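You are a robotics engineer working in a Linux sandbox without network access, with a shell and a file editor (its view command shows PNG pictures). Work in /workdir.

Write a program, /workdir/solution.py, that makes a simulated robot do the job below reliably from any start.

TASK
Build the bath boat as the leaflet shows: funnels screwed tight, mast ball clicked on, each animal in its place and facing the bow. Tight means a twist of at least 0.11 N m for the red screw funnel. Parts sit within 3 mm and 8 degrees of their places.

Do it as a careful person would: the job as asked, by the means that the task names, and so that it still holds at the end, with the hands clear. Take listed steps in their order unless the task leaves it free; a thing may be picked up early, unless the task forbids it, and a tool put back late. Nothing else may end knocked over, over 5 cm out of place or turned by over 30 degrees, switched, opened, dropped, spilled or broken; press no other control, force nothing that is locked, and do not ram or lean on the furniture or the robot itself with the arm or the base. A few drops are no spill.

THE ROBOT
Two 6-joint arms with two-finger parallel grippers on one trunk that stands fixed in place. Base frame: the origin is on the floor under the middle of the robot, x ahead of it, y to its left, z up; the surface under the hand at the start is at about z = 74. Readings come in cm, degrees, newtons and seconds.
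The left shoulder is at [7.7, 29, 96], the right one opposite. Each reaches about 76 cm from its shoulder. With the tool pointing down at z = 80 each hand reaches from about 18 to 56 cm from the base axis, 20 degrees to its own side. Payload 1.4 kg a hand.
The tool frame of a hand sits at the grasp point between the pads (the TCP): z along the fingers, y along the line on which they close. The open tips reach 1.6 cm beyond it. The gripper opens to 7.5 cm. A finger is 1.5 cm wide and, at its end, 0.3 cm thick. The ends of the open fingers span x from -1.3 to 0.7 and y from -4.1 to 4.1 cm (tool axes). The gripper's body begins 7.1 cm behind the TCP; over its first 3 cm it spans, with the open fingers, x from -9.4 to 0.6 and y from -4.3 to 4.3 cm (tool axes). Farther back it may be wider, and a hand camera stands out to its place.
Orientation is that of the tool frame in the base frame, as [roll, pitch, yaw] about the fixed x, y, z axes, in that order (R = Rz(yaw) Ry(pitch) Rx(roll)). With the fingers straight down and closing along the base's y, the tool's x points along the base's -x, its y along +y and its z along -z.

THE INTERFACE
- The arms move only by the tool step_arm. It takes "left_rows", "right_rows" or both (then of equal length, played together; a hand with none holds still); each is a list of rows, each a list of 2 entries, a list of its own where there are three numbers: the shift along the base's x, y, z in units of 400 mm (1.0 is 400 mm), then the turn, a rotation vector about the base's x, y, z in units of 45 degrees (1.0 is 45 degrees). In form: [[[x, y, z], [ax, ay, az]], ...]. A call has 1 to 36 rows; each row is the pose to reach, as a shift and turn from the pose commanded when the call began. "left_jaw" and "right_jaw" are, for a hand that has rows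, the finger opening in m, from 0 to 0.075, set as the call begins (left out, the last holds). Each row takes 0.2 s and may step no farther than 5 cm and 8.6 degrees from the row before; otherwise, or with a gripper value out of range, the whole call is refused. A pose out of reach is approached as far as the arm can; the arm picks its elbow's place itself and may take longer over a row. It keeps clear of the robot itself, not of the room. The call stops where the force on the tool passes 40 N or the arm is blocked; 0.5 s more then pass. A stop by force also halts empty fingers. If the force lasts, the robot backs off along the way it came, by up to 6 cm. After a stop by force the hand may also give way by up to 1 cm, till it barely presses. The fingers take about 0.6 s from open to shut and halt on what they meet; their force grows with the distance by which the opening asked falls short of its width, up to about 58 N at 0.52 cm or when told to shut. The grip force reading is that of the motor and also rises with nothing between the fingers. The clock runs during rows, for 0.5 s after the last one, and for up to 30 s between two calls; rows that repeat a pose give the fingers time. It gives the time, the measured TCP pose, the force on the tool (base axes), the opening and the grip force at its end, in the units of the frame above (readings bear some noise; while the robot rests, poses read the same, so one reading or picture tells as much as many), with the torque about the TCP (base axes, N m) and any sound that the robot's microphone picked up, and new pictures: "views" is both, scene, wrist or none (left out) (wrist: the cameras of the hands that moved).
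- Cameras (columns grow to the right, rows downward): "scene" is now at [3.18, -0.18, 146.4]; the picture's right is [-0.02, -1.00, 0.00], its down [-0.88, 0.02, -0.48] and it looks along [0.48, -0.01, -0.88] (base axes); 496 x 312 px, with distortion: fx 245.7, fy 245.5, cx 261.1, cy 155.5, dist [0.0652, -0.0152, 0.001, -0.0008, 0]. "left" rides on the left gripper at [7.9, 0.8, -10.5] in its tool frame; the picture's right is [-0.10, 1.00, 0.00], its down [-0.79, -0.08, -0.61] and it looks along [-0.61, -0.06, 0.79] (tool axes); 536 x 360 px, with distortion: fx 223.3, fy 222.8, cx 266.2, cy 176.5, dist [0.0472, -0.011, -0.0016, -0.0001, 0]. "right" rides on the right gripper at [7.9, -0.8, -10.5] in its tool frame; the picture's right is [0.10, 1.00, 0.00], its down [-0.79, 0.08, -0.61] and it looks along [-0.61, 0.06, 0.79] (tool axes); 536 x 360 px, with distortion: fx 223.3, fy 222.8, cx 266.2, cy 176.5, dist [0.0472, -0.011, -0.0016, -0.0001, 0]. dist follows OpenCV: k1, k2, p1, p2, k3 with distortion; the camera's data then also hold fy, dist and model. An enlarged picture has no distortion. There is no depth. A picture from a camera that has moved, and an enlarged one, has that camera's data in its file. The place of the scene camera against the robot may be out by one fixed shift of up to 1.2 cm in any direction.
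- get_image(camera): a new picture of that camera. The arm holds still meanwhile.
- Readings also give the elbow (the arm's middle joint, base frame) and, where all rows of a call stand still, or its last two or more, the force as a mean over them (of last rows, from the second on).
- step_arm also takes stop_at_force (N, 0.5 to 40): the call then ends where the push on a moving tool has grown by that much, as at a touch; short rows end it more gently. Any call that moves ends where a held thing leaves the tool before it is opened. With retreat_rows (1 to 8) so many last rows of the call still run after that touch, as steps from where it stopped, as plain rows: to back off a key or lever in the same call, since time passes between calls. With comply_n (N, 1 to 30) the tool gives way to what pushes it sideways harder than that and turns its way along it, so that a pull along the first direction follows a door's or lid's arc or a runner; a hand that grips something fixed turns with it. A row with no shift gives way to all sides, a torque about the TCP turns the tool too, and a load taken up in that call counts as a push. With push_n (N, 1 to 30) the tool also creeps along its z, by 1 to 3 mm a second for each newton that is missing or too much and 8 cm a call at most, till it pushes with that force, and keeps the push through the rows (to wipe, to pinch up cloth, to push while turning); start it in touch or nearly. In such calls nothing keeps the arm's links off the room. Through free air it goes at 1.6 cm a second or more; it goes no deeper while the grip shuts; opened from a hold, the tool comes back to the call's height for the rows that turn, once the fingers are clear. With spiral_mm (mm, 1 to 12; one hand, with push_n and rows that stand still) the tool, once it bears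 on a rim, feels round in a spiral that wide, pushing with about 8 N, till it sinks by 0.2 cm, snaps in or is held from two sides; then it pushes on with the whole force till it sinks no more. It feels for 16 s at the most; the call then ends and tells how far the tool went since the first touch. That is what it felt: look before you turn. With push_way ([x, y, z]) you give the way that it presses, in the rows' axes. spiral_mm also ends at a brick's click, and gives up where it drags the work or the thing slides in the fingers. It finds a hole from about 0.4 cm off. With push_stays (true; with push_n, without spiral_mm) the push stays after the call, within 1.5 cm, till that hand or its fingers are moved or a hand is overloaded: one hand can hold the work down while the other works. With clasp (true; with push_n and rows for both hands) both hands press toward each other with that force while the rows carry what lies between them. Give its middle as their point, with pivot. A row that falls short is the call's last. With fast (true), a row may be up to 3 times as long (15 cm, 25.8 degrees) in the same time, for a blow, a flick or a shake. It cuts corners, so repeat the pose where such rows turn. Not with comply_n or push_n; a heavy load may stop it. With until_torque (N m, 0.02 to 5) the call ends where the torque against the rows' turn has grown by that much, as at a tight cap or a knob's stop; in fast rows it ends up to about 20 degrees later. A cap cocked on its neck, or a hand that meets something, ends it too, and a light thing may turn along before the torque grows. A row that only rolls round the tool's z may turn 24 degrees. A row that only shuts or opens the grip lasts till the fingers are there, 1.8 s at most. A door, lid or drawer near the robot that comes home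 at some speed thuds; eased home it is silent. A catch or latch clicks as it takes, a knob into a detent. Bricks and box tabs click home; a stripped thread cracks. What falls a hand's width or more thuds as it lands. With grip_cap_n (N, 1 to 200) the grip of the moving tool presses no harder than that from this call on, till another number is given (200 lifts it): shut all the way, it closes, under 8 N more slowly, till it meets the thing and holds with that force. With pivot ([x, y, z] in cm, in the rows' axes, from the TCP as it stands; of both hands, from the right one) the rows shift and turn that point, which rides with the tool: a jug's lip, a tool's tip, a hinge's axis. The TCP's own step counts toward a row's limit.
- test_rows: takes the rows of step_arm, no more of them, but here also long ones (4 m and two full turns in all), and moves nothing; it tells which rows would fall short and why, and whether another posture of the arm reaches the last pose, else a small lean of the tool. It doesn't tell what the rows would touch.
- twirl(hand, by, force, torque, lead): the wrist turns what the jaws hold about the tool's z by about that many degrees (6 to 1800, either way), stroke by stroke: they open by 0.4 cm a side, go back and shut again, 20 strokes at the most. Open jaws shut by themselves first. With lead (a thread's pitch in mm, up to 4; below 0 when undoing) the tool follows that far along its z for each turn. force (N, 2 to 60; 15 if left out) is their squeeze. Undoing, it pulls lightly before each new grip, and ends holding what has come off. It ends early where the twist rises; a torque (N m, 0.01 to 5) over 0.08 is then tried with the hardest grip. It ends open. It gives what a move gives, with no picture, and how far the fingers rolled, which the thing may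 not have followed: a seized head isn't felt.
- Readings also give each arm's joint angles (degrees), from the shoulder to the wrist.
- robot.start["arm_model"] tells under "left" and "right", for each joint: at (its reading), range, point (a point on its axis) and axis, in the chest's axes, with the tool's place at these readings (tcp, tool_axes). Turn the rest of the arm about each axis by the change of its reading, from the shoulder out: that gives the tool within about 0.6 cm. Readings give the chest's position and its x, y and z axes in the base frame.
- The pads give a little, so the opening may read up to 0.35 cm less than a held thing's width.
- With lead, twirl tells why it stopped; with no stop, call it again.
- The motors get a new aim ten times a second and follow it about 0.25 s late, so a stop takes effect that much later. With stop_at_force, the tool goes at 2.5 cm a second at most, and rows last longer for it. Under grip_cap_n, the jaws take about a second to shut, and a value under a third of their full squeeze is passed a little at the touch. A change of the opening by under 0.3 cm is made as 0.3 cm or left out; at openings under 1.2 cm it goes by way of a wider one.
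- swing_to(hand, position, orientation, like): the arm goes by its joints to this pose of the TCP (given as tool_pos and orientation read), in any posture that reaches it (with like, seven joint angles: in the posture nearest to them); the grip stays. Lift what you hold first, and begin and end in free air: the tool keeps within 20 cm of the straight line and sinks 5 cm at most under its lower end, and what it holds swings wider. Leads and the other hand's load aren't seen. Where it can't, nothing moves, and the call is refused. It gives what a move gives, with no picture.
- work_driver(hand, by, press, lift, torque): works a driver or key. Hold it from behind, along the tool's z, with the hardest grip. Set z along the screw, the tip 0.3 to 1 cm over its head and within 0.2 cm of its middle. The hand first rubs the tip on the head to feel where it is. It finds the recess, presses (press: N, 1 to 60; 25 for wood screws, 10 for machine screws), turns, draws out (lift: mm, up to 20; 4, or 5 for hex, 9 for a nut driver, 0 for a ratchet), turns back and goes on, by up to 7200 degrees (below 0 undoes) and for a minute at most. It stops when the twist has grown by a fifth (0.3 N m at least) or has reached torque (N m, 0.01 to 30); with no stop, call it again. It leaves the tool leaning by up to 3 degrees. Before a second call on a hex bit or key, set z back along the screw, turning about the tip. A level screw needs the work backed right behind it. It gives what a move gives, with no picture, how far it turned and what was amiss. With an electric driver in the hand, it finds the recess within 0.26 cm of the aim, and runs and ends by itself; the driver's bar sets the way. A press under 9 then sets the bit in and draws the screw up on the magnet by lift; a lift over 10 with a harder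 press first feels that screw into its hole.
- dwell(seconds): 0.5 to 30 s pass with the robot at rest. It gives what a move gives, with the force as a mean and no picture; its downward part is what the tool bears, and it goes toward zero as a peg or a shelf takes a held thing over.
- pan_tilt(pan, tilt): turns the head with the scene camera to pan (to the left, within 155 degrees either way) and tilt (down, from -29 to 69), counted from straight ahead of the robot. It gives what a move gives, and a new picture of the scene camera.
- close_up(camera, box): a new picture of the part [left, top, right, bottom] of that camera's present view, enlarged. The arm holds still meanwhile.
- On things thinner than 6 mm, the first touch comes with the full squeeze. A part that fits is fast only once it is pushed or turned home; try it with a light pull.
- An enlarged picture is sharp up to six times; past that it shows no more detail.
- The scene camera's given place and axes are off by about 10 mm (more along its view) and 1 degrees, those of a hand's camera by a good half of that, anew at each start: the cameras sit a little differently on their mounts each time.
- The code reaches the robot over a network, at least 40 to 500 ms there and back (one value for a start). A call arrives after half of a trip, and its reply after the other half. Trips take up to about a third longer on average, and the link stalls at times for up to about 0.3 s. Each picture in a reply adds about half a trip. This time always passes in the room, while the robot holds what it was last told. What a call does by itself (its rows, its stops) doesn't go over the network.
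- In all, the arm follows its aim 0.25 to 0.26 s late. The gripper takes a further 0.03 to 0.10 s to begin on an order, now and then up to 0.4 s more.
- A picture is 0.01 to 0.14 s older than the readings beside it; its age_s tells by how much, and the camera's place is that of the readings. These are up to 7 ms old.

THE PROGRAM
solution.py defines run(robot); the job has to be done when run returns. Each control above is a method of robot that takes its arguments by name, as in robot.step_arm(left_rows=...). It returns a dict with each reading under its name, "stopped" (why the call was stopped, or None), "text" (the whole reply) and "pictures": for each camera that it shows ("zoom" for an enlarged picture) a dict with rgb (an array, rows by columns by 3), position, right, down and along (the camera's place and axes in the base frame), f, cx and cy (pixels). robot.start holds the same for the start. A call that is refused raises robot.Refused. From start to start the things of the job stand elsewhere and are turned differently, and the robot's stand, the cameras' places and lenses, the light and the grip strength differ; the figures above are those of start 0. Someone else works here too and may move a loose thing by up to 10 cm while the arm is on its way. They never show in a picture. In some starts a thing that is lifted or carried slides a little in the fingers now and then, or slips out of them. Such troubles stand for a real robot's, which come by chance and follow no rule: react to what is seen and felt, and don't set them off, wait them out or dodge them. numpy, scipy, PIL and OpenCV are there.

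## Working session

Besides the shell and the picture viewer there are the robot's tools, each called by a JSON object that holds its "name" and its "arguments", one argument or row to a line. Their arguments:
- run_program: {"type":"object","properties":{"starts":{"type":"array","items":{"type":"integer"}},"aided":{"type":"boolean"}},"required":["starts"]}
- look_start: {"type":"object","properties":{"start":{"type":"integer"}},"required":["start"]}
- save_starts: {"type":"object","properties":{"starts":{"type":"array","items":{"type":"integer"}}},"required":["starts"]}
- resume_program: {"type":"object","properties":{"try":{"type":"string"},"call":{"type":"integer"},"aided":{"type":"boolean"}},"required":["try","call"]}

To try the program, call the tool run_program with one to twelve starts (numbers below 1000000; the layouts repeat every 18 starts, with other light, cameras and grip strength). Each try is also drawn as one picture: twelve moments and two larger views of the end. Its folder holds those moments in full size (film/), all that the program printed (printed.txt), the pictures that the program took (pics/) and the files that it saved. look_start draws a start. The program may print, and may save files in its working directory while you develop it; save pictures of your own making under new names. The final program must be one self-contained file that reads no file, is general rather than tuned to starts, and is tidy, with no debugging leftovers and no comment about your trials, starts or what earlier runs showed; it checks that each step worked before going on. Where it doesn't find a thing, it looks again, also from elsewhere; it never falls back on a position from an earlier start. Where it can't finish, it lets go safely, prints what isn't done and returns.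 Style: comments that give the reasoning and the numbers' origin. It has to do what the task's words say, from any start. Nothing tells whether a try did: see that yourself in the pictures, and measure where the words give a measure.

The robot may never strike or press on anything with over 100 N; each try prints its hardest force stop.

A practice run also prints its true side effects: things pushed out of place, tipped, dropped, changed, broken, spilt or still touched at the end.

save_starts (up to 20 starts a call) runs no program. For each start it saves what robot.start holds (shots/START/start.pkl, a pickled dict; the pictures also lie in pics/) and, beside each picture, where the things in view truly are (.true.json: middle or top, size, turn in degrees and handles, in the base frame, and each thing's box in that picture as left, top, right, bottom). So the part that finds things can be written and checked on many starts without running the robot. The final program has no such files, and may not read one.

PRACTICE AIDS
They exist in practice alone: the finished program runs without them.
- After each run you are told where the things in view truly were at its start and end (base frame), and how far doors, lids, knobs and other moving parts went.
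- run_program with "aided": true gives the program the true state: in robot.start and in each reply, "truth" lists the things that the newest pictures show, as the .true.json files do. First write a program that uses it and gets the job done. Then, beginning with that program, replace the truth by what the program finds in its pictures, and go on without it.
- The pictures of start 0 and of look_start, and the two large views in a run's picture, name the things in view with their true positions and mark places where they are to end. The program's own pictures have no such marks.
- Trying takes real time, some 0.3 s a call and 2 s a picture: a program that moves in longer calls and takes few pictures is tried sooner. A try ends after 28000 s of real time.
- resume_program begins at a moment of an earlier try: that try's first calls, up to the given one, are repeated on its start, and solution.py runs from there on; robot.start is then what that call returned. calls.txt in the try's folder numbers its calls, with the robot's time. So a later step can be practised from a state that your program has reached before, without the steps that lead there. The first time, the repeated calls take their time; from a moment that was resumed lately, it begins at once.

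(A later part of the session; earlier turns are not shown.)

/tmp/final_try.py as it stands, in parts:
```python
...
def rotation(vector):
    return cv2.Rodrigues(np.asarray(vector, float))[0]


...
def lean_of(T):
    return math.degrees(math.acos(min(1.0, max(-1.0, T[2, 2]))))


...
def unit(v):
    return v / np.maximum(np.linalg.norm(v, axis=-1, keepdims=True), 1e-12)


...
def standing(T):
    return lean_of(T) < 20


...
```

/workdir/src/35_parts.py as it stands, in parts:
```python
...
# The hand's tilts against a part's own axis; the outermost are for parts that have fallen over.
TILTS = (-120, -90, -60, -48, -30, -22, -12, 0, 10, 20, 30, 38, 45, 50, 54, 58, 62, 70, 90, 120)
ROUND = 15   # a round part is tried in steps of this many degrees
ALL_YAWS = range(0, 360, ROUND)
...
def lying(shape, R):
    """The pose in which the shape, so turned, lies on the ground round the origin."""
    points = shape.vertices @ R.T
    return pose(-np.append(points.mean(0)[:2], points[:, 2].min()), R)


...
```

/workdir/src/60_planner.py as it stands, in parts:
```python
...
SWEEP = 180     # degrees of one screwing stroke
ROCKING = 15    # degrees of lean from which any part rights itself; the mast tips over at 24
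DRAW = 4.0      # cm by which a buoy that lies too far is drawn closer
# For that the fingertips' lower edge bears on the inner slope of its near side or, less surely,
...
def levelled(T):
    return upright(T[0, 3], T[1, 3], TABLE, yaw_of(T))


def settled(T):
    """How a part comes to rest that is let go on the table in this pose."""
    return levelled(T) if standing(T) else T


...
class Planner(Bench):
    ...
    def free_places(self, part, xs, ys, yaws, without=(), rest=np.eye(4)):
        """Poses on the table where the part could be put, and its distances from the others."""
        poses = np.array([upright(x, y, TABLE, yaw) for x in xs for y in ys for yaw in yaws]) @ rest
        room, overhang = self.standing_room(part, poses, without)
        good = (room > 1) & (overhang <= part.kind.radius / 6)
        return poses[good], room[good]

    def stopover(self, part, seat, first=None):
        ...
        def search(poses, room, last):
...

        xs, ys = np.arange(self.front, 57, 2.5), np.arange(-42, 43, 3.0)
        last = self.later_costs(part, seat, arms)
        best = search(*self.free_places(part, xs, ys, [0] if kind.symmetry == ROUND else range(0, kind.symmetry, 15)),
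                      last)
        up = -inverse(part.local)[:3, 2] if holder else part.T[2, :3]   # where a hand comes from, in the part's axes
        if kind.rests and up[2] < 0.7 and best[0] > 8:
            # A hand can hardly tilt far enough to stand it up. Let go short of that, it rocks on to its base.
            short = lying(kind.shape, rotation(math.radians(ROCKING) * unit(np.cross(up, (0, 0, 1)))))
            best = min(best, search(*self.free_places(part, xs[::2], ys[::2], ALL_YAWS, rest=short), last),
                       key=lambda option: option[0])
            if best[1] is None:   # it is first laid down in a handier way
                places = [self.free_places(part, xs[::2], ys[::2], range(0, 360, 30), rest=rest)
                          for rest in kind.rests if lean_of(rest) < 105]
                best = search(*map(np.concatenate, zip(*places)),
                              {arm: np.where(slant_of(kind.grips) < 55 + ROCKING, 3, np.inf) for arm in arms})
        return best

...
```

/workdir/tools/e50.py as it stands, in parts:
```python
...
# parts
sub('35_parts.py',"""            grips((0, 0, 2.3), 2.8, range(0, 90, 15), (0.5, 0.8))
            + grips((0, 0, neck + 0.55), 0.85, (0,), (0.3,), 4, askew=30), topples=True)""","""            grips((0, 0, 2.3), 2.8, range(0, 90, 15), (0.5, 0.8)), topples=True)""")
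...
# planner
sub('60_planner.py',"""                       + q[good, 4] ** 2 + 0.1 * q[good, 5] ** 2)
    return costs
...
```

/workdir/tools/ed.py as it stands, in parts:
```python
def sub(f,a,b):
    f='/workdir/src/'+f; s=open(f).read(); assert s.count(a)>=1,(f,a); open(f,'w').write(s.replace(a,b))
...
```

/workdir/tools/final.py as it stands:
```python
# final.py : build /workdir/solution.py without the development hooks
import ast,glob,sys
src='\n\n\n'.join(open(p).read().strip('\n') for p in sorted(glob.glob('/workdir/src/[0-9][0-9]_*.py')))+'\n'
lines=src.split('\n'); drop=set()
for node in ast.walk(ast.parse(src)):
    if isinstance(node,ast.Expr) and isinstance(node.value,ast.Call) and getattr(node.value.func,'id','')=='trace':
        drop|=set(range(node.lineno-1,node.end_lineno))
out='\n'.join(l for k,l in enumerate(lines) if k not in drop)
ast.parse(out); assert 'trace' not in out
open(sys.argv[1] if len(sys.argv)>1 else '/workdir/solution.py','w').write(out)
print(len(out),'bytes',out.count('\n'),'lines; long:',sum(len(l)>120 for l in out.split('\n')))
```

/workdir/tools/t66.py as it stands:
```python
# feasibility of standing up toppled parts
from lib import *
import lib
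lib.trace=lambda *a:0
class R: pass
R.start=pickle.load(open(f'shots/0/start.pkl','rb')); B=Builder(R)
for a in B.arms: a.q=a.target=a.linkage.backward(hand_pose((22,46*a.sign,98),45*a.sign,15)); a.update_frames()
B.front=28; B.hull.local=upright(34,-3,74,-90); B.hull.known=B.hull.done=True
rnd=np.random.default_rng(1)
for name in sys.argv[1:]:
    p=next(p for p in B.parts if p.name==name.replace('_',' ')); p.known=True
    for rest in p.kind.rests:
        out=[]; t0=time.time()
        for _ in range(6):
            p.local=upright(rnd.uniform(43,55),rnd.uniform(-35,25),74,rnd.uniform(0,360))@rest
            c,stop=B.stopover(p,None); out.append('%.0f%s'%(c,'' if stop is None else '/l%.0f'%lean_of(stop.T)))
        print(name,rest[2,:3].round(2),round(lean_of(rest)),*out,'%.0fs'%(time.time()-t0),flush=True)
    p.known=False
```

```bash
cd /workdir; kill -- -$(cat /tmp/bash_jobs.1000/78557842bde4/pid); cat src/x_top.py; top -bn1 | head -12
```

```text
CUR=[None]
def topple(B,part,rnd):
    kind=part.kind
    for _ in range(30):
        rest=lying(kind.shape,about('y',rnd.choice([60,70,80]))@about('z',rnd.uniform(0,360)))
        poses,room=B.free_places(part,np.arange(40,53,4.),np.arange(-36,37,4.),[rnd.uniform(0,360)],rest=rest)
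        for T in poses[np.argsort(-room+rnd.uniform(0,1,len(room)))[:4]]:
            seat=Seat(None,raised(T,0.9)); later=B.later_costs(part,seat,B.arms)
            if B.best_grip(part,later)[0]<9:
                arm=B.pick(part,later); B.place(arm,seat); part.known=False; return
def run(robot):
    B,step=restore(robot); CUR[0]=B
    n=int(os.getcwd().split('start')[-1].split('_')[0]); rnd=np.random.default_rng(n+DEV.get('seed',0))
    B.set_up(); out=[]
    lists=DEV['names']
    for name in lists[n%len(lists)]:
        part=min((p for p in B.parts if p.name==name and p.known),key=lambda p:p.T[0,3],default=None)
        if part is None: continue
        log('=====',0,'topple',name); n0=ROBOT[0].n
        try: topple(B,part,rnd)
        except SETBACKS as e: log('toppled',e)
        shaken=True; result='FAIL'; first=None
        for k in range(9):
            try:
                if shaken: B.recover()
                shaken=False
                if not part.known: raise Trouble('not seen')
                log('LIES',name,part.T[2,:3],round(lean_of(part.T)),part.T[:3,3]); first=first or round(lean_of(part.T))
                if standing(part.T) and B.holder(part) is None:
                    arm=B.pick(part,dict.fromkeys(B.arms,0)); ok=lean_of(part.T)<25
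                    if not ok: log('not standing after all')
                    B.put_down(arm)
                    if ok: result='OK'; break
                    continue
                poses,room=B.free_places(part,np.arange(36,50,2.),np.arange(-36,37,3.),[rnd.uniform(0,360)])
                B.move(part,Seat(None,poses[np.argmax(room+rnd.uniform(0,.5,len(room)))])); result='OK'; break
            except SETBACKS as e:
                log('TROUBLE',e); shaken=True
        out.append('%s l%s %s %d troubles %d calls'%(name,first,result,k,ROBOT[0].n-n0)); log('RESULT',out[-1])
    B.give_up(); print('; '.join(out))
top - 22:38:34 up 16:35,  0 users,  load average: 1.01, 1.03, 1.88
Tasks: 81 total, 1 running, 78 sleep, 0 d-sleep, 0 stopped, 2 zombie
%Cpu(s):  0.0 us,  0.0 sy,  0.0 ni,100.0 id,  0.0 wa,  0.0 hi,  0.0 si,  0.0 st 
MiB Mem :   3984.7 total,   3360.3 free,    423.3 used,    486.1 buff/cache     
MiB Swap:      0.0 total,      0.0 free,      0.0 used.   3561.5 avail Mem 

  PID USER      PR  NI    VIRT    RES    SHR S  %CPU  %MEM     TIME+ COMMAND
    1 root      10 -10   69860  16708   9916 S   0.0   0.4   9:20.60 process_a+
    2 root      20   0       0      0      0 S   0.0   0.0   0:00.02 kthreadd
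    3 root      20   0       0      0      0 S   0.0   0.0   0:00.00 pool_work+
    4 root       0 -20       0      0      0 I   0.0   0.0   0:00.00 kworker/R+
    5 root       0 -20       0      0      0 I   0.0   0.0   0:00.00 kworker/R+
```

```bash
cd /workdir; cp -r src backup/src_041; cd tools; cat > /tmp/e.py <<'EOF'
from ed import *
sub('35_parts.py',"TILTS = (-120, -90, -60, -48, -30, -22, -12, 0, 10, 20, 30, 38, 45, 50, 54, 58, 62, 70, 90, 120)",
 "TILTS = (-120, -90, -75, -60, -48, -30, -22, -12, 0, 10, 20, 30, 38, 45, 50, 54, 58, 62, 75, 90, 120)")
sub('60_planner.py',"ROCKING = 15    # degrees of lean from which any part rights itself; the mast tips over at 24\n",
 "ROCKING = 15    # degrees of lean from which any part rights itself: the mast tips over at 24, a head at 45\n")
sub('60_planner.py',"    return levelled(T) if standing(T) else T\n","    return levelled(T) if lean_of(T) < 2.5 * ROCKING else T\n")
sub('60_planner.py',"""            short = lying(kind.shape, rotation(math.radians(ROCKING) * unit(np.cross(up, (0, 0, 1)))))
            best = min(best, search(*self.free_places(part, xs[::2], ys[::2], ALL_YAWS, rest=short), last),
                       key=lambda option: option[0])
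""","""            for lean in [ROCKING] + [2 * ROCKING] * part.name.endswith('head'):
                short = lying(kind.shape, rotation(math.radians(lean) * unit(np.cross(up, (0, 0, 1)))))
                best = min(best, search(*self.free_places(part, xs[::2], ys[::2], ALL_YAWS, rest=short), last),
                           key=lambda option: option[0])
                if best[0] < 14:
                    break
""")
EOF
cat ed.py; python /tmp/e.py 2>&1 || PYTHONPATH=$PYTHONPATH:. python /tmp/e.py; cd ..; diff -r src backup/src_041; cat tools/lib.py | head -20
```

```text
def sub(f,a,b):
    f='/workdir/src/'+f; s=open(f).read(); assert s.count(a)>=1,(f,a); open(f,'w').write(s.replace(a,b))
def cut(f,a,b,new):
    f='/workdir/src/'+f; s=open(f).read(); i=s.index(a); k=s.index(b,i) if b else len(s); open(f,'w').write(s[:i]+new+s[k:])
Traceback (most recent call last):
  File "/tmp/e.py", line 1, in <module>
    from ed import *
ModuleNotFoundError: No module named 'ed'
diff -r src/35_parts.py backup/src_041/35_parts.py
6c6
< TILTS = (-120, -90, -75, -60, -48, -30, -22, -12, 0, 10, 20, 30, 38, 45, 50, 54, 58, 62, 75, 90, 120)
---
> TILTS = (-120, -90, -60, -48, -30, -22, -12, 0, 10, 20, 30, 38, 45, 50, 54, 58, 62, 70, 90, 120)
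diff -r src/60_planner.py backup/src_041/60_planner.py
8c8
< ROCKING = 15    # degrees of lean from which any part rights itself: the mast tips over at 24, a head at 45
---
> ROCKING = 15    # degrees of lean from which any part rights itself; the mast tips over at 24
37c37
<     return levelled(T) if lean_of(T) < 2.5 * ROCKING else T
---
>     return levelled(T) if standing(T) else T
187,192c187,189
<             for lean in [ROCKING] + [2 * ROCKING] * part.name.endswith('head'):
<                 short = lying(kind.shape, rotation(math.radians(lean) * unit(np.cross(up, (0, 0, 1)))))
<                 best = min(best, search(*self.free_places(part, xs[::2], ys[::2], ALL_YAWS, rest=short), last),
<                            key=lambda option: option[0])
<                 if best[0] < 14:
<                     break
---
>             short = lying(kind.shape, rotation(math.radians(ROCKING) * unit(np.cross(up, (0, 0, 1)))))
>             best = min(best, search(*self.free_places(part, xs[::2], ys[::2], ALL_YAWS, rest=short), last),
>                        key=lambda option: option[0])
import sys,pickle,json,time,glob,os
os.environ.setdefault('OPENBLAS_NUM_THREADS','1')
sys.path.insert(0,'/workdir/tools')
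from sheet import sheet
for f in sorted(glob.glob('/workdir/src/[0-9][0-9]_*.py')): exec(compile(open(f).read(),f,'exec'))
np.set_printoptions(precision=2,suppress=True,linewidth=170)
def read(r,s):
    a,b,c=r[s+'_orientation']; return pose(r[s+'_tool_pos'],about('z',c)@about('y',b)@about('x',a))
def truth(n):
    th={}
    for c in ['scene','left','right']:
        for t in json.load(open(f'/workdir/shots/{n}/pics/000_{c}.true.json'))['things']: th[(t['name'],tuple(t['centre']))]=t
    return list(th.values())
NAMES={'blue boat hull':'hull','steel ballast bar':'ballast','red paddle wheel':'wheel','cream boat deck':'deck','white boat cabin':'cabin','green cabin roof':'roof','brown boat mast':'mast','striped lifebuoy':'buoy','yellow pennant':'pennant','red screw funnel':'funnel','red mast ball':'ball'}
OFFS={'hull':-2.25,'pennant':-1.4,'fox head':.5,'giraffe head':.4,'lion head':.15}
def true_pose(t):
    n=NAMES.get(t['name'],t['name']); return n,upright(t['centre'][0],t['centre'][1],74,t['yaw'])@pose((-OFFS.get(n,0),0,0))
def draw(pic,outlines,zoom=1,gamma=.7):
    im=(255*(np.clip(pic.rgb,0,255)/255)**gamma).astype(np.uint8)
    if zoom!=1: im=cv2.resize(im,None,fx=zoom,fy=zoom,interpolation=cv2.INTER_CUBIC)
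```

```bash
cd /workdir; sed -i 's/^ROCKING = 15 .*/ROCKING = 15    # degrees of lean from which any part rights itself (the mast tips at 24), a squat head from twice that/' src/60_planner.py; sed -e 's/for rest in p.kind.rests:/for rest in [r for r in p.kind.rests if lean_of(r)>110][:3]:/' -e 's/range(6)/range(3)/' tools/t66.py > tools/t67.py; (timeout 200 python tools/t67.py lion_head > /tmp/a.txt 2>&1 &) ; timeout 200 python tools/t15.py 0 7 2>&1 | tail -50 | cut -c1-200; sleep 20; cat /tmp/a.txt
```

```text
0 site [34. -2.] -90; deck aside 0.6 0.5 [56. -9.] -75; lion body inf/3; lion head inf/4; fox head inf/6 tows h0 d0 d0 d3 d3 r11 trim ['0.4', '0.6'] 14s
7 site [34. -2.] -90; deck aside 0.2 0.1 [ 40. -42.] 150; buoy 25/9; pennant inf/13; lion body inf/5; giraffe head inf/4 tows h0 d0 d0 d2 d3 d11 trim ['0.4', '0.6'] 14s
lion_head [-0.77 -0.13 -0.63] 129 10/l30 inf 5/l30 46s
```

```bash
cd /workdir; cat /tmp/a.txt; python tools/final.py; python tools/lint.py solution.py; wc solution.py; grep -n -i -E "trace|start [0-9]|\brun [0-9]|trial|debug|earlier|DEV|open\(" solution.py; sed -n 1,200p solution.py
```

```text
lion_head [-0.77 -0.13 -0.63] 129 10/l30 inf 5/l30 46s
165908 bytes 3192 lines; long: 0
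attrs never read []
consts []
  3192  20416 165908 solution.py
700:    """Covariance of a pose from standard deviations (cm, degrees), one or three of each."""
"""Builds the bath boat as its leaflet shows.

The parts fit each other to a millimetre, while the hands are read centimetres wrong and move
in jerks. So nothing is done by the readings alone:

- Every part has a mesh, whose edges are fitted to the pictures to tell where it is.
- The deck and the hull first serve as landmarks to calibrate both arms and all three cameras.
- For each part a planner picks the arm and the grip that suit both its place on the table
  and its seat. If none does, the part is put down on the way and taken anew.
- One hand brings the part while the other's camera watches from the side. The part is measured
  against its seat before it goes in, when it has entered, and after it has been let go.
- Whatever doesn't turn out as expected raises Trouble. The hands then back off, what is lost
  is looked for, and the step is taken again.

Lengths are in cm, in the robot's base frame.
"""

import collections
import contextlib
import copy
import functools
import itertools
import math

import cv2
import numpy as np
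from scipy.linalg import block_diag

cv2.setNumThreads(1)

TABLE = 74.0   # height of the table top in the base frame (cm)


# --------------------------------------------------------------------------
# Poses: 4 x 4 matrices in cm. Angles given as numbers are degrees.
# --------------------------------------------------------------------------

def rotation(vector):
    return cv2.Rodrigues(np.asarray(vector, float))[0]


def rotation_vector(R):
    v = 0.5 * np.array([R[2, 1] - R[1, 2], R[0, 2] - R[2, 0], R[1, 0] - R[0, 1]])
    sine, cosine = math.sqrt(v @ v), 0.5 * (R[0, 0] + R[1, 1] + R[2, 2] - 1)
    if cosine < -0.99:
        return cv2.Rodrigues(np.ascontiguousarray(R))[0].ravel()
    return v * (math.atan2(sine, cosine) / sine if sine > 1e-9 else 1.0)


def about(axis, degrees):
    return rotation(np.eye(3)['xyz'.index(axis)] * math.radians(degrees))


def pose(p=(0, 0, 0), R=None):
    T = np.eye(4)
    T[:3, 3] = p
    if R is not None:
        T[:3, :3] = R
    return T


def upright(x, y, z, yaw=0.0):
    return pose((x, y, z), about('z', yaw))


def inverse(T):
    return pose(-T[:3, :3].T @ T[:3, 3], T[:3, :3].T)


def apply(T, points):
    return np.asarray(points, float) @ T[:3, :3].T + T[:3, 3]


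def shifted(T, d):
    return pose(T[:3, 3] + d, T[:3, :3])


def raised(T, dz):
    return shifted(T, (0, 0, dz))


def difference(A, B):
    """Shift (cm) and turn (rad) that take pose B to pose A, in their common axes."""
    return np.concatenate([A[:3, 3] - B[:3, 3], rotation_vector(A[:3, :3] @ B[:3, :3].T)])


def nudged(T, d):
    return pose(T[:3, 3] + d[:3], rotation(d[3:]) @ T[:3, :3])


def between(A, B, share):
    return nudged(A, difference(B, A) * share)


def yaw_of(T):
    return math.degrees(math.atan2(T[1, 0], T[0, 0]))


def lean_of(T):
    return math.degrees(math.acos(min(1.0, max(-1.0, T[2, 2]))))


def slant_of(hands):
    """Degrees by which the fingers are off straight down, for an array of poses."""
    return np.degrees(np.arccos(np.clip(-hands[..., 2, 2], -1, 1)))


def wrapped(degrees, period=360.0):
    return (degrees + period / 2) % period - period / 2


def length(v):
    return float(np.linalg.norm(v))


def unit(v):
    return v / np.maximum(np.linalg.norm(v, axis=-1, keepdims=True), 1e-12)


def hand_pose(p, yaw=0.0, tilt=0.0):
    """Fingers down, closing level. At yaw 0 the camera is on the robot's side; a positive
    tilt swings the fingertips away from the camera, which adds reach."""
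    return pose(p, about('z', yaw) @ about('y', -tilt) @ np.diag([-1.0, 1.0, -1.0]))


# --------------------------------------------------------------------------
# Shapes: meshes whose outlines and creases are compared with the pictures
# --------------------------------------------------------------------------

# Colours as they look once the table has been made neutral grey (RGB).
PAINTS = {
    'table': (100, 100, 100), 'blue': (34, 66, 112), 'cream': (166, 153, 128),
    'white': (168, 164, 156), 'steel': (140, 140, 138), 'black': (42, 41, 41),
    'red': (124, 38, 33), 'green': (42, 100, 54), 'yellow': (160, 128, 36),
    'orange': (150, 76, 33), 'tan': (136, 100, 62), 'brown': (84, 52, 31),
    'navy': (32, 44, 60), 'shade': (90, 82, 65), 'stripes': (160, 104, 98), 'any': (55, 55, 55)}
PAINT = {name: n for n, name in enumerate(PAINTS)}


def circle(r, x=0.0, y=0.0, n=32):
    a = np.arange(n) * 2 * np.pi / n
    return np.column_stack([x + r * np.cos(a), y + r * np.sin(a)])


def rectangle(dx, dy, x=0.0, y=0.0, radius=0.0):
    signs = [(1, 1), (-1, 1), (-1, -1), (1, -1)]
    if not radius:
        return np.array(signs) * (dx / 2, dy / 2) + (x, y)
    arcs = [circle(radius, sx * (dx / 2 - radius), sy * (dy / 2 - radius), 20)[np.arange(5 * k, 5 * k + 6) % 20]
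            for k, (sx, sy) in enumerate(signs)]
    return np.vstack(arcs) + (x, y)


def level(outline, z):
    return np.column_stack([outline, np.full(len(outline), z)])


class Shape:
    """Faces hide things; edges are what is looked for. Each edge knows the face to its left
    and to its right as seen from outside."""

    def __init__(self):
        self.vertices = np.zeros((0, 3))
        self.triangles = np.zeros((0, 3), int)
        self.face_paint = np.zeros(0, int)
        self.edges = np.zeros((0, 2), int)
        self.normals = np.zeros((0, 2, 3))
        self.paints = np.zeros((0, 2), int)
        self.sharp = np.zeros(0, bool)

    def _add(self, vertices, triangles, face_paint, edges, normals, paints, sharp):
        n = len(self.vertices)
        self.vertices = np.vstack([self.vertices, vertices])
        self.triangles = np.vstack([self.triangles, triangles + n])
        self.face_paint = np.concatenate([self.face_paint, face_paint])
        self.edges = np.vstack([self.edges, edges + n])
        self.normals = np.vstack([self.normals, normals])
        self.paints = np.vstack([self.paints, paints])
        self.sharp = np.concatenate([self.sharp, sharp])
        return self

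    def loft(self, rings, paint, T=None, creases=True):
        """A skin over rings (anticlockwise seen from above, from the bottom up), closed at
        both ends. paint is one name, or one for each band between two rings."""
        rings = np.array(rings, float)
        bands = [paint] * (len(rings) - 1) if isinstance(paint, str) else list(paint)
        bands = np.array([PAINT[name] for name in [bands[0]] + bands + [bands[-1]]])
        ends = [np.broadcast_to(ring.mean(0), (1,) + ring.shape) for ring in (rings[0], rings[-1])]
        V = np.concatenate([ends[0], rings, ends[1]])
        if T is not None:
            V = apply(T, V)
        m, n = V.shape[:2]
        at = np.arange(m * n).reshape(m, n)
        after, W = np.roll(at, -1, 1), np.roll(V, -1, 1)
        area = np.cross(W[1:] - V[:-1], V[1:] - W[:-1])
        N, colour = unit(area), np.repeat(bands[:, None], n, 1)
        triangles = np.concatenate([np.stack([at[:-1], after[:-1], after[1:]], -1)[1:],
                                    np.stack([at[:-1], after[1:], at[1:]], -1)[:-1]]).reshape(-1, 3)
        face_paint = np.concatenate([colour[1:], colour[:-1]]).ravel()
        edges = np.concatenate([np.stack([at[1:-1], after[1:-1]], -1),
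```

```bash
cd /workdir; cp solution.py backup/solution_042.py; cp -r src backup/src_042; md5sum solution.py
```

```text
27c251c356bd977f7d3abf11a2c682d8  solution.py
```

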